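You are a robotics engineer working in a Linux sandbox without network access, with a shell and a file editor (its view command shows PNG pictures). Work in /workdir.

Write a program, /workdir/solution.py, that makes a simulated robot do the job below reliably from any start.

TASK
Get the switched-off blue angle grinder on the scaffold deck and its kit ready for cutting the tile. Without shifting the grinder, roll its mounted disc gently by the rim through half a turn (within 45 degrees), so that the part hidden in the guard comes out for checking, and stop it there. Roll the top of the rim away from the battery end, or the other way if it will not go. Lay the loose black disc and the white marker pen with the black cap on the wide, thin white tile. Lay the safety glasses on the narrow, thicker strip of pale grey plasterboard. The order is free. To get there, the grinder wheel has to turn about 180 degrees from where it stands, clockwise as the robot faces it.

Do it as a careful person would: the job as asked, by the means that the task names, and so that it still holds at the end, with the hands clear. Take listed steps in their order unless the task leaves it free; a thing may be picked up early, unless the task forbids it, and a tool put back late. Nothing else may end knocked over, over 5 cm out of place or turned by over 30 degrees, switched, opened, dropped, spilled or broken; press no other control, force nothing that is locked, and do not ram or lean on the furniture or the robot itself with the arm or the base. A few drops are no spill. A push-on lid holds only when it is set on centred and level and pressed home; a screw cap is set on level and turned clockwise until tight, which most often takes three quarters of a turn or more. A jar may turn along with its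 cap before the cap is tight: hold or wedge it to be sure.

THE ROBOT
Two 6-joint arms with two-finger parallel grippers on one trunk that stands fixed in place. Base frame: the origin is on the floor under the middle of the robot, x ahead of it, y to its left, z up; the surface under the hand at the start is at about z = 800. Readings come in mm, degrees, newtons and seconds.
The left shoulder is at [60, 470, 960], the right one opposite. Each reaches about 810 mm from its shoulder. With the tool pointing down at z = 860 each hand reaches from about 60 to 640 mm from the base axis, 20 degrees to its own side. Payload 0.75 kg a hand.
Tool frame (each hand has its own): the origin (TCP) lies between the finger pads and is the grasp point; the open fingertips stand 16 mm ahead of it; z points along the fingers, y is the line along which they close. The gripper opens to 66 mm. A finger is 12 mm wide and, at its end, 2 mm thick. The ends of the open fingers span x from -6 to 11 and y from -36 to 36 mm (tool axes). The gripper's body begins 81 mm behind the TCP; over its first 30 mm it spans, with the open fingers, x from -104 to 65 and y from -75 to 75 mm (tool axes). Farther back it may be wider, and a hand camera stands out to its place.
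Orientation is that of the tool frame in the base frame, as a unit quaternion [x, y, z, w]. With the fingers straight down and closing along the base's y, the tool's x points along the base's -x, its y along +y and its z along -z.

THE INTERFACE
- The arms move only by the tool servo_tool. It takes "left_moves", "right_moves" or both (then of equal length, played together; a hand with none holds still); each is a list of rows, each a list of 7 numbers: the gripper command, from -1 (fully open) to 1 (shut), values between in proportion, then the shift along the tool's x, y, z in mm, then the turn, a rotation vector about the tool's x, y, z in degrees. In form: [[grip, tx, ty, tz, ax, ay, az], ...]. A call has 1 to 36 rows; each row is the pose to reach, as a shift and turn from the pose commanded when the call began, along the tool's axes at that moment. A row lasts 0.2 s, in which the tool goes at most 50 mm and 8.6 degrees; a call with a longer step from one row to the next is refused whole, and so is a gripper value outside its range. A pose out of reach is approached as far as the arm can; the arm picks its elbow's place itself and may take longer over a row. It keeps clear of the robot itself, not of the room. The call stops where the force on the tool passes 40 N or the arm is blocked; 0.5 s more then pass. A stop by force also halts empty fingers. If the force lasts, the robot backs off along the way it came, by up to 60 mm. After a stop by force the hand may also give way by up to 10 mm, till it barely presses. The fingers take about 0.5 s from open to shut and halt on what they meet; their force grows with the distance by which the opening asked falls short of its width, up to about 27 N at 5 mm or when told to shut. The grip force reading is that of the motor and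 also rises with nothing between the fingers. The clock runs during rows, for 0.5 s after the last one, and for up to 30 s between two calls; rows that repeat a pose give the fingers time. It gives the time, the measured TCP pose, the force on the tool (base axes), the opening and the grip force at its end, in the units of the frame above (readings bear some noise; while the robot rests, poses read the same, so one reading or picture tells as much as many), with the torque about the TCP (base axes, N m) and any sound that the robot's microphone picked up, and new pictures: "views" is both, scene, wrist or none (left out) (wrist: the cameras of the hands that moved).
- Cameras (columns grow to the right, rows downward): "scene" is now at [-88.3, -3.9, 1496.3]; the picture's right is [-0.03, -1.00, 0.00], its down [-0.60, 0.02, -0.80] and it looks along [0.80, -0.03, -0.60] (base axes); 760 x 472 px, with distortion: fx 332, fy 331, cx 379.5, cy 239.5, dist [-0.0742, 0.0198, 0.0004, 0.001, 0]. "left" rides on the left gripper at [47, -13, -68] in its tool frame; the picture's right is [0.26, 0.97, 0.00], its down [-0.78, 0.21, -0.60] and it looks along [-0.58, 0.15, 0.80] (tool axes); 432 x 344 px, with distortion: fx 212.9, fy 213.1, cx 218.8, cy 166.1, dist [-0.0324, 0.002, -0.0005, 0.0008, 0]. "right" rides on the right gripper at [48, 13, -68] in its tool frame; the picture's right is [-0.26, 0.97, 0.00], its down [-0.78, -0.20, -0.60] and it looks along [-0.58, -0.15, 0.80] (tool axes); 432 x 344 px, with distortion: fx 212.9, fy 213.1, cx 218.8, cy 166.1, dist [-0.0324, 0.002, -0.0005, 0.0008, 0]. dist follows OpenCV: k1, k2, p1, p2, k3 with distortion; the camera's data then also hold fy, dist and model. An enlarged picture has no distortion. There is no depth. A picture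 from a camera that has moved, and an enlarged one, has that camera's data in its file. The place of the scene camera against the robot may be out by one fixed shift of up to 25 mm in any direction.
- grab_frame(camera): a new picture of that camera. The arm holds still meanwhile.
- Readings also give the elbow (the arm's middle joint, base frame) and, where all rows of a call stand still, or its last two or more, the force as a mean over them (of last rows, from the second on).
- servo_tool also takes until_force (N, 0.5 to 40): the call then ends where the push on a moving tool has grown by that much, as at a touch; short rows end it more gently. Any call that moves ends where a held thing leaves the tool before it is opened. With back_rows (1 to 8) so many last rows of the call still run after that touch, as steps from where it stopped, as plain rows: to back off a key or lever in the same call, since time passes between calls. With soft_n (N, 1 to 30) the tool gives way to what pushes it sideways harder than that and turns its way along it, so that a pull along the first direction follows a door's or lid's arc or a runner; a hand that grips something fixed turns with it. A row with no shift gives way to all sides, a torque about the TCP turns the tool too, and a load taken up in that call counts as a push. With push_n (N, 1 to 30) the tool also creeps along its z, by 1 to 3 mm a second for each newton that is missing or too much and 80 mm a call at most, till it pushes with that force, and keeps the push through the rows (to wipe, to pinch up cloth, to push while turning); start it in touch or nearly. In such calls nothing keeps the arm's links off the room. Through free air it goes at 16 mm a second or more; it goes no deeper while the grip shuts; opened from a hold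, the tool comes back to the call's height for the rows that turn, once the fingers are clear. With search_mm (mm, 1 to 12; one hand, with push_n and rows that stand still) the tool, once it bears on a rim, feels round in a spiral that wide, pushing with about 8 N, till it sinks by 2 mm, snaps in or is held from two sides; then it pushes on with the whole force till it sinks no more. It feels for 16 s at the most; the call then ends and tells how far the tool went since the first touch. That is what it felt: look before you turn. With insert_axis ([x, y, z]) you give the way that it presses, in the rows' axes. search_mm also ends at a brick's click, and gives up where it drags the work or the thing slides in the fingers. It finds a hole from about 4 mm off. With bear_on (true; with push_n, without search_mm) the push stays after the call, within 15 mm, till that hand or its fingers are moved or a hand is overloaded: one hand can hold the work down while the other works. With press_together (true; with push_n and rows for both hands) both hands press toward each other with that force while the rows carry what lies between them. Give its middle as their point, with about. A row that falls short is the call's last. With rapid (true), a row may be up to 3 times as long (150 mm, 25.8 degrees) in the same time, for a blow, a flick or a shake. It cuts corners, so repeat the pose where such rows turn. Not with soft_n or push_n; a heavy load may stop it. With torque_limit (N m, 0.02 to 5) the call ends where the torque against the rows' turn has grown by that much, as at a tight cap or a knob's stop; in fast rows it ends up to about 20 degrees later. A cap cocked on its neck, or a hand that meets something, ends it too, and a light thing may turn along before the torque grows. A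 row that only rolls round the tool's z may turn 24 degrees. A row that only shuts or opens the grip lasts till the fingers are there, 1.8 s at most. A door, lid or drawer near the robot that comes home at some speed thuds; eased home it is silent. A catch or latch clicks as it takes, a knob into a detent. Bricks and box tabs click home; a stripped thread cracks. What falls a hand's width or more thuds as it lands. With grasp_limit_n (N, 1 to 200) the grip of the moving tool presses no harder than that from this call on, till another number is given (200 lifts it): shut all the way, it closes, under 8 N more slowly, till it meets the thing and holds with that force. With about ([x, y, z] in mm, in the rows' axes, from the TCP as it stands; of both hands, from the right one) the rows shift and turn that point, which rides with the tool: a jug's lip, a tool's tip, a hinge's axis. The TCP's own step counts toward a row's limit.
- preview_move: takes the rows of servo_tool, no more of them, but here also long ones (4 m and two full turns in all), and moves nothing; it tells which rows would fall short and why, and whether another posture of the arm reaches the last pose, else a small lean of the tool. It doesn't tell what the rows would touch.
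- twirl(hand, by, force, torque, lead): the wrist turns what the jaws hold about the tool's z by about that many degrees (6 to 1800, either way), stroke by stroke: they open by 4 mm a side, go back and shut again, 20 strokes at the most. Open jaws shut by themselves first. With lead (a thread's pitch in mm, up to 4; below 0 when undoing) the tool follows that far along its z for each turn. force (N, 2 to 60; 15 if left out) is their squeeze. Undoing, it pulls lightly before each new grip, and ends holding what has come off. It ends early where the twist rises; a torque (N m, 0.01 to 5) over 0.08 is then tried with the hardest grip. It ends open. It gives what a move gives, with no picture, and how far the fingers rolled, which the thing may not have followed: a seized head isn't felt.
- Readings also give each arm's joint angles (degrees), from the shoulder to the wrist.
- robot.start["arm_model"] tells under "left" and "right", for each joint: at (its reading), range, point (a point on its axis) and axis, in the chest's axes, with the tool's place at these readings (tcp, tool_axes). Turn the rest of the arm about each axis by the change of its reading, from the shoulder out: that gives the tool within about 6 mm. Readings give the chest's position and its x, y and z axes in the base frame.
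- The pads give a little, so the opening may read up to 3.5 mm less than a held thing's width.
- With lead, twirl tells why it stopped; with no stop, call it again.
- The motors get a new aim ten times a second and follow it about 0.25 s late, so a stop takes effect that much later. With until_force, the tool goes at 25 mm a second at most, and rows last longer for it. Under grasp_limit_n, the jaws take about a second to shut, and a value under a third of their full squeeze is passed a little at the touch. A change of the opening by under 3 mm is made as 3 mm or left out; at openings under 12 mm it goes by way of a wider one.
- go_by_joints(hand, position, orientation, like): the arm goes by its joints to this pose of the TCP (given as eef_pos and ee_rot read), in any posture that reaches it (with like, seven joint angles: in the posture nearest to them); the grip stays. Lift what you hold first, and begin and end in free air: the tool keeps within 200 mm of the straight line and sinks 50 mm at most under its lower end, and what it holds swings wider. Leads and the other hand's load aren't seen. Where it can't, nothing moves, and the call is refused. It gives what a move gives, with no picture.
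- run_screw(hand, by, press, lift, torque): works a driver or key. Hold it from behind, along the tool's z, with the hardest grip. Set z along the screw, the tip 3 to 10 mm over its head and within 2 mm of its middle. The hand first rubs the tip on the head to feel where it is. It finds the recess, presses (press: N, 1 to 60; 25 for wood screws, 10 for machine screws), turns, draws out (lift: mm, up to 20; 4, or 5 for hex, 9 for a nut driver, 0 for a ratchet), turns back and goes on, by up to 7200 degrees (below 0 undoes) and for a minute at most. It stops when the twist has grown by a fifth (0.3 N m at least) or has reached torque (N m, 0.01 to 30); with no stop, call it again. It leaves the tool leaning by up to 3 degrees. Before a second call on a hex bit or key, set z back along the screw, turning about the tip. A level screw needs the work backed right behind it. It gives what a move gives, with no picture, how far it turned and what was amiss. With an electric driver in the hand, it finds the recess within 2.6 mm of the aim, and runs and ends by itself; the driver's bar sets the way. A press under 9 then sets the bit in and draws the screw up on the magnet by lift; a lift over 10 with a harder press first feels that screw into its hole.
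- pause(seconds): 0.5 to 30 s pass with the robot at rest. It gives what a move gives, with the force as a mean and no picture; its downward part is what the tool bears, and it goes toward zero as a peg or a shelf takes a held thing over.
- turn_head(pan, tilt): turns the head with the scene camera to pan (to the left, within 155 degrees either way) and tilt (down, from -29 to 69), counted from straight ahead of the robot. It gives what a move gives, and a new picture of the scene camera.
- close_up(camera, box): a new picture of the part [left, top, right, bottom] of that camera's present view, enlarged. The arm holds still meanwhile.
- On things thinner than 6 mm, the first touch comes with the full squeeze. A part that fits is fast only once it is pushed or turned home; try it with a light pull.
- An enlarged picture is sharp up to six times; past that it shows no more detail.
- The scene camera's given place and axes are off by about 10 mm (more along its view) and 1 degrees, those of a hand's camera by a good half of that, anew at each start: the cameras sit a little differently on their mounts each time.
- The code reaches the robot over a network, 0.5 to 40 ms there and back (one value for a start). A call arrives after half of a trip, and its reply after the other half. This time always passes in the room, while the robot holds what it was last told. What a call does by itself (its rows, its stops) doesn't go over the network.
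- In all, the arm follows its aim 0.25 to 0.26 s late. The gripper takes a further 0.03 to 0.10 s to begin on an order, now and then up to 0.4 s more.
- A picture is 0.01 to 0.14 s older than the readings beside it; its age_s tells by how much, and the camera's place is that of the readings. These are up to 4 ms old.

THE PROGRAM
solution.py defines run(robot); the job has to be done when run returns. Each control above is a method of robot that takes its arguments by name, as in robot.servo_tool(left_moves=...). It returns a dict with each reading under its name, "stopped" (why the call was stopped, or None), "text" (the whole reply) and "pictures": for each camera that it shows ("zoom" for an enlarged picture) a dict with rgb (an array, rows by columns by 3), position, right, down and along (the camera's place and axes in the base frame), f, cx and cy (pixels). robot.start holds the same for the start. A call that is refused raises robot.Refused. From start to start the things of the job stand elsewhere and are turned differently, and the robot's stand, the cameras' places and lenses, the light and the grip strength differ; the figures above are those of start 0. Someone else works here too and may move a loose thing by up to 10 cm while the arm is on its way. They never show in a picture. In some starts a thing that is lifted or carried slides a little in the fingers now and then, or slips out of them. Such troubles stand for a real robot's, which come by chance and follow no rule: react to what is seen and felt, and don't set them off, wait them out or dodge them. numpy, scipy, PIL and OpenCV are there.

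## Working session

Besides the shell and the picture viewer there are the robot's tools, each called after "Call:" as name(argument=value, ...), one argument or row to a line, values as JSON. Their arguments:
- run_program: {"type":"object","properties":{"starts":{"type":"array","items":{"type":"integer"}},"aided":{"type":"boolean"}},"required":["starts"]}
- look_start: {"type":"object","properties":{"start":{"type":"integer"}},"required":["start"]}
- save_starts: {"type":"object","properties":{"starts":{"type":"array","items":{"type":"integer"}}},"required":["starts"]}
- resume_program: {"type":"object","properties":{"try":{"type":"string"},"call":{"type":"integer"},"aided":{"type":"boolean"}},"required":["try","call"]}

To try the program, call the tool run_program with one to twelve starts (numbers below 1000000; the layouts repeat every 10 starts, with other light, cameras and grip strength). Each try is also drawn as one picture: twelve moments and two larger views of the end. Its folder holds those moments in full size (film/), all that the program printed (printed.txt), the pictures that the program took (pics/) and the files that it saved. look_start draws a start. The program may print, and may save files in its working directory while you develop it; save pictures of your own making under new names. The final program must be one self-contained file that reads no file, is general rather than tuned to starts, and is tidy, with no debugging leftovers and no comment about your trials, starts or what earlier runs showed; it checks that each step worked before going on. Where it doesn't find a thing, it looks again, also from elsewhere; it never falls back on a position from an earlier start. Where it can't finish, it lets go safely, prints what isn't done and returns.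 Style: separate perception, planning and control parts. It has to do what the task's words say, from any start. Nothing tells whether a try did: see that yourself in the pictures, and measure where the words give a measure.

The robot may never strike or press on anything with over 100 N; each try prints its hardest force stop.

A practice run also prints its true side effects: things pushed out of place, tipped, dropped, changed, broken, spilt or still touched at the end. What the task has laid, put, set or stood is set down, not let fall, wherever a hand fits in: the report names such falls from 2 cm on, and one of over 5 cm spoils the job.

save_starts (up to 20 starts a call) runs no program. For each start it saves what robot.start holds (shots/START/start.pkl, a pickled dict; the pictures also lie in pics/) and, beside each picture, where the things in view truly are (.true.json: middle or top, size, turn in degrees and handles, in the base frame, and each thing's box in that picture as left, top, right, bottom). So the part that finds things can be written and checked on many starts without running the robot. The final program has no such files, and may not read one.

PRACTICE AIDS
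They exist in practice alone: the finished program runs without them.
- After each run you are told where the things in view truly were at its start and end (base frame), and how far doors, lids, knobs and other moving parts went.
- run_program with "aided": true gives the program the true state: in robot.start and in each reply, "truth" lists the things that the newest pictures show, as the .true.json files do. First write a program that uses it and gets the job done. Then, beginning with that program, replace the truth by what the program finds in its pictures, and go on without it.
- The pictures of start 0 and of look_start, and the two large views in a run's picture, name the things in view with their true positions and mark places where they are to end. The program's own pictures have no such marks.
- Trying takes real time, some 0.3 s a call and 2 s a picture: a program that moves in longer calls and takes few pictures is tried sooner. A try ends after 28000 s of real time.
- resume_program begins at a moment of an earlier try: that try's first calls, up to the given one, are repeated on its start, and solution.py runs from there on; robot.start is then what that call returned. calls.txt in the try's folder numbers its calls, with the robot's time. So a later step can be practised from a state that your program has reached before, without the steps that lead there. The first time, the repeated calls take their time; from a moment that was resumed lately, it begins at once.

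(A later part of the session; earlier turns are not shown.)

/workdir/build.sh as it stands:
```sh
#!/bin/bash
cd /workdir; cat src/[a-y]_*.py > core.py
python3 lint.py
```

```bash
cd /workdir; ls; ./build.sh; wc -l src/*.py core.py; cat full_dev.py | head -80; cat /tmp/bash_jobs.1000/6283b021bd05/stdout | tail -30
```

```text
__pycache__
brief.sh
build.sh
core.py
dev.py
dev_tail.py
full_dev.py
harness.py
lib0.py
lint.py
merits.py
mont.py
nears.py
objv.py
ov.py
pics
runs
shots
showlog.sh
solution.py
src
start0
sub.py
t1.py
t10.py
t11.py
t12.py
t13.py
t14.py
t15.py
t16.py
t17.py
t18.py
t19.py
t2.py
t20.py
t20w.py
t21.py
t22.py
t23.py
t24.py
t25.py
t3.py
t4.py
t5.py
t6.py
t7.py
t8.py
t9.py
tab.py
tc.py
tc2.py
tc3.py
tmp
tp.py
v1.py
v2.py
v3.py
v4.py
v5.py
v6.py
v7.py
   159 src/a_base.py
   131 src/b_camera.py
   145 src/c_fit.py
   299 src/d_calib.py
   114 src/e_shapes.py
   185 src/f_find.py
   387 src/g_plan.py
   191 src/h_control.py
   259 src/i_job.py
  1870 core.py
  3740 total
import sys; sys.path.insert(0,'/workdir')
from harness import *
def run(robot):
    spy(); spy_job()
    core.run(Rec(robot))
024/100 16:24! 4:10 0:9 6:2! 1:2 4:19 2:2! 0:7! | 6:23 6:33 2:18 2:17 4:5 1:73 1:25 1:0 [-16.  15. -10.] 132
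024/110 15:16! 5:22! 3:14! 3:7! 2:3! 7:36! 3:2! 0:3! | 2:23 1:24 2:18 0:14 3:8 7:74 0:24 0:1 [-9. 23.  4.] 130
024/113 4:26 6:31 3:34 1:13! 0:48 4:56 1:30 2:22 | 11:15 3:26 2:23 1:2 6:12 3:73 0:26 0:1 [-6. 15.  0.] 129
024/114 13:38 3:12 3:9 2:9! 4:12! 9:0! 0:2 0:1! | 10:21 1:46 2:28 2:27 1:23 2:49 3:25 1:10 [-12.  18.  23.] 120
024/115 20:29 2:31 5:17 6:0! 1:29 2:28 4:25 1:18 | 5:14 5:2 3:6 2:9 1:14! 4:72 0:12 0:3! [ 3.  6. -7.] 134
024/116 13:42! 6:43! 2:20! 4:3! 7:23! 3:7! 4:5! 3:2! | 24:20 5:25 1:13 5:8! 2:10 1:63 3:46 1:13 [-3. 25. -1.] 132
024/117 6:35! 7:1! 2:4! 1:0 1:6! 8:3 1:0! 1:4 | 21:40 3:42 1:10 1:1 1:11 3:68 2:16 0:9 [  3.  20. -14.] 127
024/118 14:25 1:35 2:20 6:0! 2:39 1:45 2:16 0:9 | 11:18 6:3 1:9 2:7 3:6! 2:63 1:19 0:8! [  9.   0. -16.] 138
024/120 14:22! 7:5 5:12 2:4! 1:24 3:37 2:0 0:5! | 6:17 8:27 1:21 4:15 2:18 2:68 0:21 0:2! [  8.  18. -10.] 132
024/123 12:32! 4:0! 2:6 1:10! 1:18! 1:9! 2:3 1:1! | 18:19 3:30 0:21 2:17 5:5 2:62 1:23 0:8 [-10.  15.   8.] 126
021/30 17:24! 2:6 2:1 2:8! 0:16 2:23 1:4! 1:5! | 5:19 1:25 1:19 1:14 1:11 1:75 0:10 0:7! [ 4. 21. -1.] 139
021/31 37:22 7:0! 2:10! 3:6 6:13! 5:8! 0:9 1:10 | 6:35 6:28 1:5 2:3 1:3! 1:38 0:18 1:3 [9. 5. 7.] 136
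021/32 18:32! 5:14 6:1! 4:2! 8:8 7:26 5:0 3:10 | 5:45 1:25 2:20 1:3! 1:5! 3:65 1:20 0:5 [ 3. 12. -8.] 126
021/33 8:34 9:17 3:23 1:1! 3:5! 4:24 0:24 1:11 | 29:8 3:22 1:31 1:8 4:10 2:70 2:27 1:1 [-11.   9.  -5.] 134
021/38 9:21! 7:8! 0:1! 2:1! 9:1! 4:5 4:0! 1:1! | 10:19 7:9 1:10 3:15 3:8! 1:68 0:5 0:6! [10. 15. -6.] 145
021/39 18:26! 3:20! 10:3! 3:2 2:8! 6:3 2:8! 2:12! | 28:34 3:24 0:17 5:10 1:5 4:69 2:21 0:9 [ 0. 12.  8.] 130
021/45 14:30! 5:32! 3:0! 6:4! 3:18! 4:43! 1:0 0:4! | 13:29 3:6 0:10 3:11 1:7! 1:75 0:11 0:5! [ 12.  11. -14.] 141
021/46 16:41! 5:1 4:4! 2:5 3:25 5:51 3:15 3:15 | 29:17 2:18 2:12 7:2! 2:8 3:71 1:48 0:11 [-17.  16. -19.] 139
019/24 7:36 6:25 3:16 3:5! 1:6 8:28 1:1! 0:5! | 9:25 1:40 1:25 0:27 3:19 4:44 3:24 0:8 [-0. 15. -3.] 120
019/25 15:28! 1:11! 8:15! 2:1! 2:4! 4:0! 3:2! 1:6! | 5:18 5:0 4:7 2:8 1:11! 4:78 2:13 1:9! [11.  3. 12.] 139
019/26 20:29! 10:8 4:6! 0:1 6:7! 2:48 2:16 4:15 | 27:21 3:9 0:4 6:1! 0:3 2:70 1:48 0:19 [ 11.  28. -16.] 140
019/27 6:32! 5:15! 4:7 2:0! 2:10! 5:17! 2:8! 1:0! | 17:37 5:44 3:12 2:0 3:16 4:66 2:17 2:8 [ -9. -12. -21.] 125
016/22 19:31! 5:13 6:17 3:1! 4:9 8:62 6:12 5:15 | 8:39 6:19 2:9 1:9! 1:14! 2:40 2:21 0:5 [12.  9. 28.] 128
016/23 5:38 1:44 1:39 2:0 1:34 0:29 1:3 1:7 | 11:16 4:15 0:24 4:5 2:4 3:73 1:18 0:2! [-5. 13.  5.] 131
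016/29 2:28 14:17 15:29 5:28 1:31 10:29 3:13 0:17 | 10:32 4:29 2:21 3:0 3:7 1:68 1:10 0:3 [3. 7. 1.] 140
015/21 38:25 4:33 1:30 1:11 8:18 2:11 0:14 0:14 | 7:38 8:26 1:13 1:7 0:4! 0:40 0:18 0:5 [14. 13. -4.] 126
015/28 9:28 4:25 2:18 3:1! 2:31 2:37 0:17 0:12 | 8:20 1:9 2:6 1:14 4:6! 3:67 0:2! 1:10! [-2. 12.  2.] 142
```

```bash
cd /workdir; cp full_dev.py solution.py; cat harness.py; cat brief.sh showlog.sh; cat src/a_base.py
```

```text
"""dev only: logging wrappers"""
import pickle, time, json, core
from core import *
np.set_printoptions(suppress=True,precision=1,linewidth=190)
NAMES={TILE:'wall tile',STRIP:'plasterboard strip',GRINDER:'grinder wheel',DISC:'grinding disc',PEN:'marker pen',GLASSES:'safety glasses'}
REC=[]; LOG=None; JL=[]; VERBOSE=False
def log(*a):
    global LOG
    if LOG is None: LOG=open('log.txt','a')
    print(*a,file=LOG,flush=True)
class Rec:
    def __init__(s,robot,n=0):
        REC[:]=[s]; s.r=robot; s.start=robot.start; s.Refused=robot.Refused; s.n=n; s.truth={t['name']:t for t in robot.start.get('truth',[])}; s.calls=[]
    def __getattr__(s,name):
        def f(**kw):
            r=getattr(s.r,name)(**kw); s.n+=1
            s.truth.update({t['name']:t for t in r.get('truth',None) or []})
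            s.calls.append((name,kw,r))
            return r
        return f
def save(job,name):
    r=job.rig.robot; job.rig.robot=None
    pickle.dump((job,r.n,r.truth),open(name+'.pkl','wb')); job.rig.robot=r
    log('saved',name,'at call',r.n)
def load(f,robot=None):
    job,n,truth=pickle.load(open(f,'rb'))
    job.things={[t for t in THINGS if t.name==k.name][0]:v for k,v in job.things.items()}
    job.truth=truth
    for h in job.hands.values(): h.__dict__.setdefault('lead',np.zeros(6))
    if robot is not None:
        job.rig.robot=Rec(robot,n); job.rig.robot.truth=truth
    return job
def spy():
    play=Hand._play
    def _play(self,rows,**o):
        st=play(self,rows,**o); R=self.rig.readings; p=self.pose
        g=getattr(self,'_goal',None); self._goal=None
        e='' if g is None else 'err %s %s'%(p.apply(FINGER_END)-g.apply(FINGER_END),turn_of(p.axes@g.axes.T))
        if g is not None:
            q0,aim,l0,l1=self._q; J=[0,1,2,4]; f=lambda a:' '.join('%5.2f'%x for x in a[J])
            JL.append((self.name,q0,aim,l0,l1,self.angles,len(rows))); pickle.dump(JL,open('joints.pkl','wb'))
            e+=' dq[%s] short[%s] lead[%s] j5 %d'%(f(aim-q0),f(aim-self.angles),f(l1),self.angles[4]) if VERBOSE else ''
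        log(' #%d %s n%d tip'%(self.rig.robot.n,self.name[0],len(rows)),p.apply(FINGER_END),e,'F',np.array(R[self.name+'_wrist_force']).round(0),'w',self.width,R[self.name+'_gripper_force'],'slack %d'%self.model.slack(p),st or '')
        return st
    Hand._play=_play
    rows=Hand._rows
    def _rows(self,poses):
        self._goal=poses[-1]; r=rows(self,poses); self._q=(self.angles,r[1],self.lead,r[2]); return r
    Hand._rows=_rows
def compare(job):
    for sh,p in job.things.items():
        t=job.rig.robot.truth.get(NAMES[sh])
        if t: log(sh.name,p.place,round(p.yaw,1),'true',t['centre'],t.get('yaw'),'d',(p.place-t['centre'])[:2])
def spy_job(checkpoints=True):
    sv=Job.survey; cnt=[0]
    def survey(self):
        t=time.process_time(); sv(self); log('===== survey t=%.0f cpu %.1f'%(self.rig.readings['t'],time.process_time()-t)); compare(self)
        log('   undone',[s.name for s in self.undone()])
        if checkpoints: save(self,'s%d'%cnt[0]); cnt[0]+=1
    Job.survey=survey
    for n in ('see_to','pick','carry','set_down','stroke','let_go','study_wheel','seek'):
        def w(f,n=n):
            def g(self,*a,**k):
                log('--',n,*[x.name if hasattr(x,'name') else x for x in a if hasattr(x,'name') or isinstance(x,float)])
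                try: r=f(self,*a,**k)
                except Setback as e: log('   SETBACK in',n,':',e); raise
                if n=='stroke': log('   gone %.1f rolled %.1f truth'%(r,self.rolled),{k:v for k,v in self.rig.robot.truth.get('grinder wheel',{}).items() if k not in('box','size','name')})
                return r
            return g
        setattr(Job,n,w(getattr(Job,n)))
    sr=core.search; fn=core.fit_near; fits=[]
    def search(shape,chart,things):
        g=chart.guesses(shape); chart.guesses=lambda s:g; fits.clear()
        if shape is TILE: pickle.dump((REC[0].n,[bare(v) for v in chart.views],copy.deepcopy(REC[0].truth)),open('surveys.pkl','ab'))
        r=sr(shape,chart,things); del chart.guesses
        log('  search',shape.name[:5],' '.join('%.2f+%.2f'%(s,f.support) for (s,_),f in zip(g,fits)),'' if r else 'NONE')
        return r
    core.search=search
    def fit_near(shape,guess,views,*rise):
        f=fn(shape,guess,views,*rise); fits.append(f); t=REC[0].truth.get(NAMES[shape])
        if rise:
            pickle.dump((REC[0].n,shape.name,guess,[bare(v) for v in views],f,t),open('near.pkl','ab'))
            log('   near',shape.name[:5],'moved',f.pose.place-guess.place,round(f.pose.yaw-guess.yaw),'z %.1f sup %.2f n%d'%(f.pose.place[2],f.support,f.count),'d',(f.pose.place-t['centre'])[:2] if t else '')
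        return f
    core.fit_near=fit_near
def bare(v):
    v=copy.copy(v); v.__dict__.pop('shade',None); return v
def items(f):
    with open(f,'rb') as h:
        while True:
            try: yield pickle.load(h)
            except EOFError: return
SH={t.name:t for t in THINGS}
#!/bin/bash
# short digest of a run's log
for d in "$@"; do echo "##### $d"; ./showlog.sh $d/log.txt | awk '
/^===== survey/{n++; next}
/^(tile|plaster|grinder|loose|marker|safety)/{ if(n==1) {sub(/ \[.* d /," "); printf "%s | ",$0}; next}
/^ undone/{ if(n==1) print ""; next}
/^ search/{ split($3,a,"+"); if(a[1]+a[2]<1.55||/NONE/) printf "%s;",$0; next}
/^ near/{ printf "%s z%s s%s %s;",$2,$(NF-6),$(NF-4),$(NF-1) $NF; next}
/^ #/{ if(/stopped|blocked/) print; else if(/ n3 tip [^e]* F/ && ($(NF-2)>11)) {print ""; print prev2; print prev; print}; prev2=prev; prev=$0; next}
/^saved|^-- (pick|carry|set_down|stroke|study)/{next}
/^ gone/{ match($0,/now.: [-0-9.]*/); printf "%s/%s ",$4,substr($0,RSTART+6,RLENGTH-6); next}
{print}'; echo; done
#!/bin/bash
sed -E 's/ err \[([^]]*)\] \[[^]]*\]/ e[\1]/; s/ +/ /g; s/\[ /[/g' "$@" | cut -c1-230
"""Get an angle grinder and its kit ready for cutting a tile.

The program has four parts: geometry, perception, planning and control.
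Lengths are in mm, angles in degrees, and places in the robot's base frame.
"""
import contextlib
import copy
import functools
import itertools
from dataclasses import dataclass, field, replace

import cv2
import numpy as np
from scipy import ndimage
from scipy.optimize import least_squares, linprog
from scipy.spatial import cKDTree
from scipy.spatial.transform import Rotation

# =============================================================================
# Geometry
# =============================================================================

DECK_Z = 800.0
UP = np.array([0.0, 0.0, 1.0])
TOOL_DOWN = np.diag([-1.0, 1.0, -1.0])
HANDS = ("left", "right")


def unit(vectors):
    vectors = np.asarray(vectors, float)
    return vectors / np.maximum(np.linalg.norm(vectors, axis=-1, keepdims=True), 1e-12)


def heading(angle):
    """The level unit vector(s) that point at this angle from the base's x."""
    angle = np.radians(angle)
    return np.stack([np.cos(angle), np.sin(angle), np.zeros_like(angle)], -1)


def bearing(vector):
    return float(np.degrees(np.arctan2(vector[1], vector[0])))


def wrap(angle, period=360.0):
    return (angle + period / 2) % period - period / 2


def turn(vector):
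    """The rotation matrix of a rotation vector."""
    return cv2.Rodrigues(np.radians(np.asarray(vector, float)))[0]


def turn_of(matrix):
    """The rotation vector of a rotation matrix."""
    return Rotation.from_matrix(matrix).as_rotvec(degrees=True)


def at_height(point, z):
    return np.array([point[0], point[1], z], float)


def level_distance(a, b):
    return float(np.hypot(a[0] - b[0], a[1] - b[1]))


def nearest_rotation(matrix):
    u, _, vt = np.linalg.svd(np.asarray(matrix, float))
    return u @ vt


@dataclass
class Pose:
    """A place and a set of axes (the columns of `axes`)."""
    place: np.ndarray
    axes: np.ndarray

    @staticmethod
    def level(place, yaw=0.0):
        return Pose(np.array(place, float), turn(UP * yaw))

    @property
    def yaw(self):
        return bearing(self.axes[:, 0])

    def apply(self, points):
        return np.asarray(points, float) @ self.axes.T + self.place

    def local(self, points):
        return (np.asarray(points, float) - self.place) @ self.axes

    def inverse(self):
        return Pose(-self.axes.T @ self.place, self.axes.T)

    def shifted(self, shift):
        return Pose(self.place + shift, self.axes)

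    def turned(self, vector, about=None):
        about = self.place if about is None else about
        rotation = turn(vector)
        return Pose(about + rotation @ (self.place - about), rotation @ self.axes)

    def __matmul__(self, other):
        return Pose(self.apply(other.place), self.axes @ other.axes)


class ArmModel:
    """Kinematics of one arm, from the model that the robot hands over."""
    JOINTS = (0, 1, 3, 4, 5, 6)

    def __init__(self, start, hand):
        model = start["arm_model"][hand]
        chest = Pose(np.array(start["chest position"], float), np.array(start["chest axes"], float).T)
        self.zero = self.pick(model["at"])
        self.limits = self.pick(model["range"])
        self.points = chest.apply(self.pick(model["point"]))
        self.axes = unit(self.pick(model["axis"])) @ chest.axes.T
        self.tool = chest @ Pose(np.array(model["tcp"], float), nearest_rotation(model["tool_axes"]).T)
        self.shoulder, elbow, wrist = self.points[[1, 2, 4]]
        self.span = np.linalg.norm(elbow - self.shoulder) + np.linalg.norm(wrist - elbow)
        self.hand_length = np.linalg.norm(self.tool.place - wrist)

    def pick(self, per_joint):
        return np.array([per_joint[i] for i in self.JOINTS], float)

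    def forward(self, angles):
        """The tool's pose, and a point on and the axis of each joint."""
        link = Pose(np.zeros(3), np.eye(3))
        points, axes = [], []
        for point, axis, change in zip(self.points, self.axes, angles - self.zero):
            points.append(link.apply(point))
            axes.append(link.axes @ axis)
            rotation = turn(axis * change)
            link = link @ Pose(point - rotation @ point, rotation)
        return link @ self.tool, np.array(points), np.array(axes)

    def wrist(self, pose):
        return pose.place - self.hand_length * pose.axes[:, 2]

    def slack(self, pose):
        """How far the arm is from being stretched at this pose of the tool."""
        return self.span - np.linalg.norm(self.wrist(pose) - self.shoulder)

    def inverse(self, pose, angles):
        """The joint angles near `angles` that reach a pose, or None."""
        for _ in range(20):
            now, points, axes = self.forward(angles)
            error = np.r_[pose.place - now.place, 3.0 * turn_of(pose.axes @ now.axes.T)]
            if np.linalg.norm(error) < 0.5:
                return angles
            jacobian = np.r_[np.radians(np.cross(axes, now.place - points).T), 3.0 * axes.T]
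            step = np.linalg.solve(jacobian.T @ jacobian + 1e-3 * np.eye(6), jacobian.T @ error)
            angles = angles + step * min(1.0, 25.0 / np.abs(step).max())
        return None

    def margin(self, angles):
        """How far the nearest joint is from the end of its range."""
        return min((angles - self.limits[:, 0]).min(), (self.limits[:, 1] - angles).min())
```

```bash
cd /workdir; cat src/i_job.py src/h_control.py
```

```text
# =============================================================================
# The job
# =============================================================================

WORK_CENTRE, WORK_HALF = np.array([520.0, 0.0, DECK_Z]), np.array([290.0, 580.0])
HALF_TURN, STROKE = 180.0, 38.0
MOST_TRIES = 8

# Besides a setback, a picture that makes no sense can break a step's arithmetic.
FAULTS = (Setback, ArithmeticError, LookupError, ValueError, cv2.error)


class Job:
    def __init__(self, robot):
        self.rig = Rig(robot)
        self.hands = self.rig.hands
        self.planner = Planner({name: hand.routes for name, hand in self.hands.items()})
        self.things = {}
        self.load = None
        self.rolled = 0.0
        self.direction = 1.0

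    # ---- Looking ----

    def deck_views(self):
        """Overlapping pictures of the whole deck from the head, with both hands out of the way."""
        for hand in self.hands.values():
            hand.park()
        return [self.rig.enlarge(self.rig.overview, at_height([480.0, y], DECK_Z), 760.0) for y in (-300, 0, 300)]

    def calibrate(self):
        self.rig.face_deck()
        for view in self.deck_views():
            self.rig.calibration.learn(view)
        for hand in self.hands.values():
            shots = []
            for pose in tour(hand.side):
                hand.travel(pose)
                shots.append(hand.shoot())
            self.rig.calibration = self.rig.calibration.with_hand(hand.name, shots)
            hand.park()

    def survey(self):
        """Find all the things anew from the head."""
        views = [self.rig.calibration.corrected(view) for view in self.deck_views()]
        chart = Chart(views, WORK_CENTRE, WORK_HALF)
        known, self.things = self.things, {}
        for shape in THINGS:
            if found := search(shape, chart, known | self.things):
                self.things[shape] = likeliest(found)
        if len(self.things) < len(THINGS):
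            self.seek(known)
        for base in set(BASES.values()) & set(self.things) - set(known):
            pose = self.things[base]
            self.things[base] = gauged(base, pose, self.rig.calibration.pictures_of(pose.place))
        if not known:
            self.planner.vacated = [pose.place for shape, pose in self.things.items() if shape in BASES]

    def seek(self, known):
        """Look through the hands' cameras for what the head does not show."""
        missing = {shape: [] for shape in THINGS if shape not in self.things}
        for hand in self.hands.values():
            for pose in tour(hand.side):
                hand.travel(pose)
                view = hand.look()
                chart = Chart([view], *view.footprint())
                for shape, found in missing.items():
                    found += search(shape, chart, known | self.things)
            hand.park()
        self.things.update({shape: likeliest(found) for shape, found in missing.items() if found})

    def sharpen(self, shape, views):
        """Sharpen a thing's pose from close pictures, and tell whether they show it well enough for that."""
        known = self.things[shape]
        fit = fit_near(shape, known, uncluttered(views, shape, known, self.things), shape.rise)
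        in_place = level_distance(fit.pose.place, known.place) < 5.0
        shown = fit.support > (LEAST_SUPPORT_IN_PLACE if in_place else LEAST_SUPPORT)
        if shown:
            self.things[shape] = fit.pose
        return shown

    def confirm(self, shape, views):
        if not self.sharpen(shape, views):
            raise Setback(f"the hand's camera does not show the {shape.name} at the expected place")

    def undone(self):
        """The things whose part of the job is still to do."""
        wheel = [GRINDER] if abs(self.rolled) < HALF_TURN - 8.0 else []
        return [shape for shape in BASES if not is_laid(shape, self.things)] + wheel

    # ---- Laying things on their bases ----

    def lay(self, shape):
        plan = self.planner.plan(shape, self.things)
        if plan is None:
            raise Setback(f"no hand can take the {shape.name} to the {BASES[shape].name}")
        hand = self.hands[plan.hand]
        base = BASES[shape]
        hand.opening = OPEN_WIDTH
        hand.travel(stand_off(self.things[base] @ plan.rest @ plan.grip.pose, 100.0, self.things))
        self.sharpen(base, [hand.look()])
        if is_laid(shape, self.things):
            return
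        hold = self.pick(hand, shape, plan.grip)
        goal = self.things[base] @ plan.rest @ hold.pose
        self.carry(hand, shape, hold, goal)
        self.set_down(hand, shape, hold, goal)

    def pick(self, hand, shape, grip):
        """Take a thing between the fingers, and return the grip as it has turned out."""
        self.planner.tried.append(self.things[shape] @ grip.pose)
        hand.travel(stand_off(self.things[shape] @ grip.pose, 90.0, self.things))
        self.confirm(shape, [hand.look()])
        for distance in (55.0, 32.0):
            hand.slide(stand_off(self.things[shape] @ grip.pose, distance, self.things))
            self.confirm(shape, [hand.look()])
        hand.opening = grip.opening
        grasp = self.things[shape] @ grip.pose
        if shape is GLASSES:
            hand.line_up(grasp, grasp.axes[:, 2], 14.0, 3.0)
            hand.close_in(grasp, grasp.axes[:, 2], (6.0, 0.0))
        else:
            hand.line_up(grasp, -UP, 12.0, 2.5)
            hand.touch_down(grasp)
            hand.opening = grip.width + 6.0
            hand.slide(Pose(at_height(grasp.place, hand.pose.place[2] - 2.0), grasp.axes))
        hand.set_opening(0.0, grasp_limit_n=grip.force)
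        if not grip.holds(hand.width):
            raise Setback(f"the fingers have missed the {shape.name}")
        higher = (hand.pose.place - grasp.place)[2]
        hold = replace(grip, pose=grip.pose.shifted(self.things[shape].axes[2] * min(higher, 1.0)))
        self.load = (hand, shape, hold)
        return hold

    def carry(self, hand, shape, hold, goal):
        way = hand.routes.low(hand.pose, goal, hold.pose.local(bulk(shape.blocks)), self.things[GRINDER])
        hand.follow(way[:2])
        hand.follow(way[1:], 5)
        if not hold.holds(hand.width):
            raise Setback(f"the fingers have lost the {shape.name}")

    def set_down(self, hand, shape, hold, goal):
        hand.close_in(goal, -UP, (14.0, 6.0, -1.0))
        self.things[shape] = hand.pose @ hold.pose.inverse()
        self.load = None
        hand.set_opening(hold.width + 14.0)
        hand.draw_back()

    # ---- Rolling the wheel ----

    def roll_wheel(self):
        hand = max(self.hands.values(), key=lambda h: -level_distance(h.model.shoulder, self.things[GRINDER].place))
        self.study_wheel(hand)
        while GRINDER in self.undone():
            sweep = np.clip(self.direction * HALF_TURN - self.rolled, -STROKE, STROKE)
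            if self.stroke(hand, sweep) / sweep < 0.3:
                self.direction = -self.direction
                raise Setback("the wheel will not go this way")

    def study_wheel(self, hand):
        hand.opening = OPEN_WIDTH
        views = []
        for yaw in (0.0, 45.0, 90.0):
            tool = self.things[GRINDER] @ Pose(WHEEL_CENTRE + UP * 95.0 - 25.0 * heading(yaw), tool_axes(yaw))
            hand.travel(hand.routes.drawn_in(tool))
            views.append(hand.look())
        self.confirm(GRINDER, views)

    def stroke(self, hand, sweep):
        """Pinch the rim, roll it and let go; returns how far the fingers took it."""
        grinder = self.things[GRINDER]
        pinch = wheel_pinch(grinder, hand.model, -2.0 - sweep / 2, sweep)
        if pinch is None:
            raise Setback("the wheel is out of reach")
        hand.slide(backed_off(pinch, 36.0), 15.0)
        hand.opening = 22.0
        hand.line_up(pinch, pinch.axes[:, 2], 14.0, 2.5)
        hand.close_in(pinch, pinch.axes[:, 2], (6.0, 0.0))
        hand.set_opening(0.0, grasp_limit_n=8.0)
        if not 2.0 < hand.width < WHEEL_THICKNESS + 5.0:
            raise Setback("the fingers have missed the wheel's rim")
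        before = rim_angle(grinder, hand.pose)
        try:
            hand.follow(wheel_arc(grinder, hand.pose, sweep)[1:], 20)
        finally:
            gone = rim_angle(grinder, hand.pose) - before
            self.rolled += gone
        hand.set_opening(22.0)
        hand.slide(backed_off(hand.pose, 30.0), 6.0)
        return gone

    # ---- The whole ----

    def let_go(self):
        """Put down what a hand still holds, and lift the hands clear."""
        if self.load:
            hand, shape, hold = self.load
            if hold.holds(hand.width):
                held = hand.pose @ hold.pose.inverse()
                drop = settled(shape, held, self.things).place - held.place
                self.set_down(hand, shape, hold, hand.pose.shifted(drop))
            self.load = None
        for hand in self.hands.values():
            if hand.pose.place[2] < CRUISE_Z:
                hand.set_opening(hand.width + 14.0)
                hand.draw_back()

    def attempt(self, step, *arguments):
        """Run a step and tell whether it went through; after a setback, let go safely."""
        try:
            step(*arguments)
            return True
        except FAULTS as fault:
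            print(f"Setback: {fault}.")
        with contextlib.suppress(*FAULTS):
            self.let_go()
        return False

    def persist(self, step):
        return any(self.attempt(step) for _ in range(3))

    def see_to(self, shape):
        """Do one thing's part of the job."""
        for needed in (shape, BASES.get(shape, shape), GRINDER):
            if needed not in self.things:
                raise Setback(f"no camera shows the {needed.name}")
        if shape is GRINDER:
            self.roll_wheel()
        else:
            self.lay(shape)

    def work(self):
        """Look, do a step that is still undone, and look again, till none is left."""
        if not self.persist(self.calibrate):
            return
        tries = dict.fromkeys([*BASES, GRINDER], 0)
        while self.persist(self.survey):
            steps = [shape for shape in self.undone() if tries[shape] < MOST_TRIES]
            if not steps:
                return
            shape = min(steps, key=lambda step: tries[step] // 3)
            tries[shape] += 1
            self.attempt(self.see_to, shape)

    def report(self):
        undone = self.undone()
        for shape in undone:
            if shape is GRINDER:
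                print(f"Not done: the wheel has turned by {abs(self.rolled):.0f} of {HALF_TURN:.0f} degrees.")
            else:
                print(f"Not done: laying the {shape.name} on the {BASES[shape].name}.")
        if not undone:
            print(f"Done: all three things are laid, and the wheel has turned by {abs(self.rolled):.0f} degrees.")


def run(robot):
    job = Job(robot)
    job.work()
    job.report()
# =============================================================================
# Control
# =============================================================================

class Setback(Exception):
    """A step did not go as planned."""


class Rig:
    """The robot, its newest readings and its calibration."""

    def __init__(self, robot):
        self.robot = robot
        self.readings = dict(robot.start)
        models = {name: ArmModel(robot.start, name) for name in HANDS}
        mounts = {name: self.read_pose(name).inverse() @ View(robot.start["pictures"][name], name).pose
                  for name in HANDS}
        self.calibration = Calibration(models, mounts)
        self.hands = {name: Hand(self, name, models[name]) for name in HANDS}
        self.overview = None

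    def call(self, control, **arguments):
        try:
            reply = getattr(self.robot, control)(**arguments)
        except self.robot.Refused as refusal:
            raise Setback(f"the robot refused {control}: {refusal}") from refusal
        self.readings.update(reply)
        return reply

    def read_pose(self, hand):
        return Pose(np.array(self.readings[f"{hand}_eef_pos"], float),
                    Rotation.from_quat(self.readings[f"{hand}_ee_rot"]).as_matrix())

    def face_deck(self):
        self.overview = View(self.call("turn_head", pan=0, tilt=48)["pictures"]["scene"], "scene")

    def enlarge(self, view, point, span):
        """A new, enlarged picture around a point, `span` mm wide there."""
        zoom = np.clip(view.size[0] / (span * view.pixels_per_mm(point)), 1.2, 6.0)
        size = view.size / zoom
        corner = np.clip(view.project(point) - size / 2, 0, view.size - size)
        reply = self.call("close_up", camera=view.camera, box=[int(v) for v in (*corner, *(corner + size))])
        return View(reply["pictures"]["zoom"], view.camera)


class Hand:
    """Moves one hand to true poses, and looks through its camera.

    Friction lets a joint follow only once its aim is some way ahead of it. `lead`
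    keeps track of that way, so that it can be taken up at once when a joint turns back.
    """
    FRICTION = np.array([0.12, 0.5, 0.35, 0.1, 0.22, 0.0])
    FRICTION_BY_REACH = np.array([0.0, 0.75, 0.0, 0.0, 0.0, 0.0])
    MOST_WIND_UP = np.array([0.0, 1.0, 0.5, 0.0, 0.0, 0.0])

    def __init__(self, rig, name, model):
        self.rig, self.name, self.model = rig, name, model
        self.routes = Routes(model)
        self.side = 1.0 if name == "left" else -1.0
        self.opening = OPEN_WIDTH
        self.lead = np.zeros(6)

    @property
    def angles(self):
        return self.model.pick(self.rig.readings[f"{self.name}_joint angles"])

    @property
    def width(self):
        return self.rig.readings[f"{self.name}_gripper_width"]

    @property
    def pose(self):
        return self.rig.calibration.true_tool(self.name, self.rig.read_pose(self.name), self.angles)

    def shoot(self):
        """A picture as the camera gives it, with the joints' angles."""
        return View(self.rig.call("grab_frame", camera=self.name)["pictures"][self.name], self.name), self.angles

    def look(self):
        return self.rig.calibration.learn(*self.shoot(), self.width)

    def _friction(self, tool):
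        reach = level_distance(self.model.wrist(tool), self.model.shoulder) / self.model.span
        return self.FRICTION + reach * self.FRICTION_BY_REACH

    def _rows(self, poses):
        """Rows that take the tool through these true poses, with the joints' angles and lead at their end."""
        start, angles, lead = self.rig.read_pose(self.name), self.angles, self.lead
        offset = self.pose.inverse() @ start
        rows = []
        for pose in poses:
            reached = self.model.inverse(pose @ offset, angles)
            if reached is not None:
                friction = self._friction(pose)
                lead = np.clip(lead + 6.0 * (reached - angles), np.minimum(lead, -friction), np.maximum(lead, friction))
                angles, read = reached, pose @ offset
                offset = self.rig.calibration.true_tool(self.name, read, angles).inverse() @ read
            take_up = self.model.forward(angles)[0].inverse() @ self.model.forward(angles + lead - self.lead)[0]
            step = start.inverse() @ pose @ offset @ take_up
            rows.append(np.r_[step.place, turn_of(step.axes)])
        return rows, angles, lead

    def _play(self, rows, **options):
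        grip = 1.0 - 2.0 * self.opening / OPEN_WIDTH
        steps = [np.zeros(6)]
        for row in rows:
            change = row - steps[-1]
            count = int(max(np.linalg.norm(change[:3]) / 45.0, np.linalg.norm(change[3:]) / 8.0)) + 1
            steps += list(np.linspace(steps[-1], row, count + 1)[1:])
        moves = [[grip, *map(float, step)] for step in steps[1:]]
        return self.rig.call("servo_tool", **{f"{self.name}_moves": moves}, **options)["stopped"]

    def _go(self, poses):
        """One call through these poses; returns why it was stopped, or None."""
        before = self.angles
        rows, aim, lead = self._rows(poses)
        stopped = self._play(rows)
        friction, way, gone = self._friction(self.pose), np.sign(lead), self.angles - before
        short = np.abs(gone) < 4.0
        ahead = way * (lead + short * (aim - self.angles))
        ahead = np.where(way * gone > 0.15, np.maximum(ahead, np.minimum(way * lead, friction)), ahead)
        self.lead = np.zeros(6) if stopped else way * np.clip(ahead, -friction, friction + short * self.MOST_WIND_UP)
        return stopped

    def follow(self, poses, at_once=16):
        """Go through these poses; each call also makes up for the miss so far.

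        On a stretched arm the joints' friction alone can read as enough force for a
        stop, so such a stop is believed only when it comes again.
        """
        for part in np.array_split(np.arange(len(poses)), -(-len(poses) // at_once)):
            leg = [poses[k] for k in part]
            stopped = self._go(leg)
            if stopped and "force" in stopped and self.model.slack(self.pose) < 90.0:
                nearest = np.argmin([np.linalg.norm(pose.place - self.pose.place) for pose in leg])
                corners = [self.pose, *leg[nearest:]]
                stopped = self._go(self.routes.through(corners, 15.0))
            if stopped:
                raise Setback(f"the {self.name} arm {stopped}")

    def slide(self, goal, step=10.0):
        self.follow(self.routes.line(self.pose, goal, step))

    def close_in(self, goal, way, distances):
        """Near a pose in stages along one way, so that the joints' friction keeps its direction."""
        for distance in distances:
            self.slide(goal.shifted(-distance * way), 4.0)

    def miss(self, goal, way):
        """How far the fingertips are beside the line on which they close in on a pose."""
        return np.linalg.norm(np.cross(self.pose.apply(FINGER_END) - goal.apply(FINGER_END), way))

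    def line_up(self, goal, way, distance, within):
        """Stand this far short of a pose, and well in line with it."""
        for _ in range(4):
            self.close_in(goal, way, distance + np.array([12.0, 6.0, 0.0]))
            if self.miss(goal, way) <= within:
                return
            self.slide(goal.shifted(-(distance + 22.0) * way))
        raise Setback(f"the {self.name} hand does not get in line")

    def touch_down(self, goal):
        """Lower the tool to a pose on the deck, and on till the deck stops it."""
        self.close_in(goal, -UP, (5.0,))
        for depth in (1.5, 5.0, 8.5):
            self.close_in(goal, -UP, (-depth,))
            if self.pose.place[2] - goal.place[2] + depth > 2.5:
                return

    def draw_back(self):
        """Take the fingers off what they have let go of."""
        start = self.pose
        self.close_in(start, -way_out(start), (6.0, 22.0))
        self.slide(self.routes.drawn_in(start.shifted(22.0 * way_out(start) + 30.0 * UP)))

    def travel(self, goal):
        self.follow(self.routes.overhead(self.pose, goal))

    def set_opening(self, opening, **options):
        """Move the fingers. A stop by force halts them but also eases the arm, so they get a second go."""
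        self.opening = min(opening, OPEN_WIDTH)
        if self._play([np.zeros(6)] * 3, **options):
            self.lead = np.zeros(6)
            self._play([np.zeros(6)] * 3, **options)

    def park(self):
        rest = Pose(np.array([300.0, 540.0 * self.side, DECK_Z + 280.0]), TOOL_DOWN)
        if level_distance(self.pose.place, rest.place) > 30.0:
            self.travel(rest)
```

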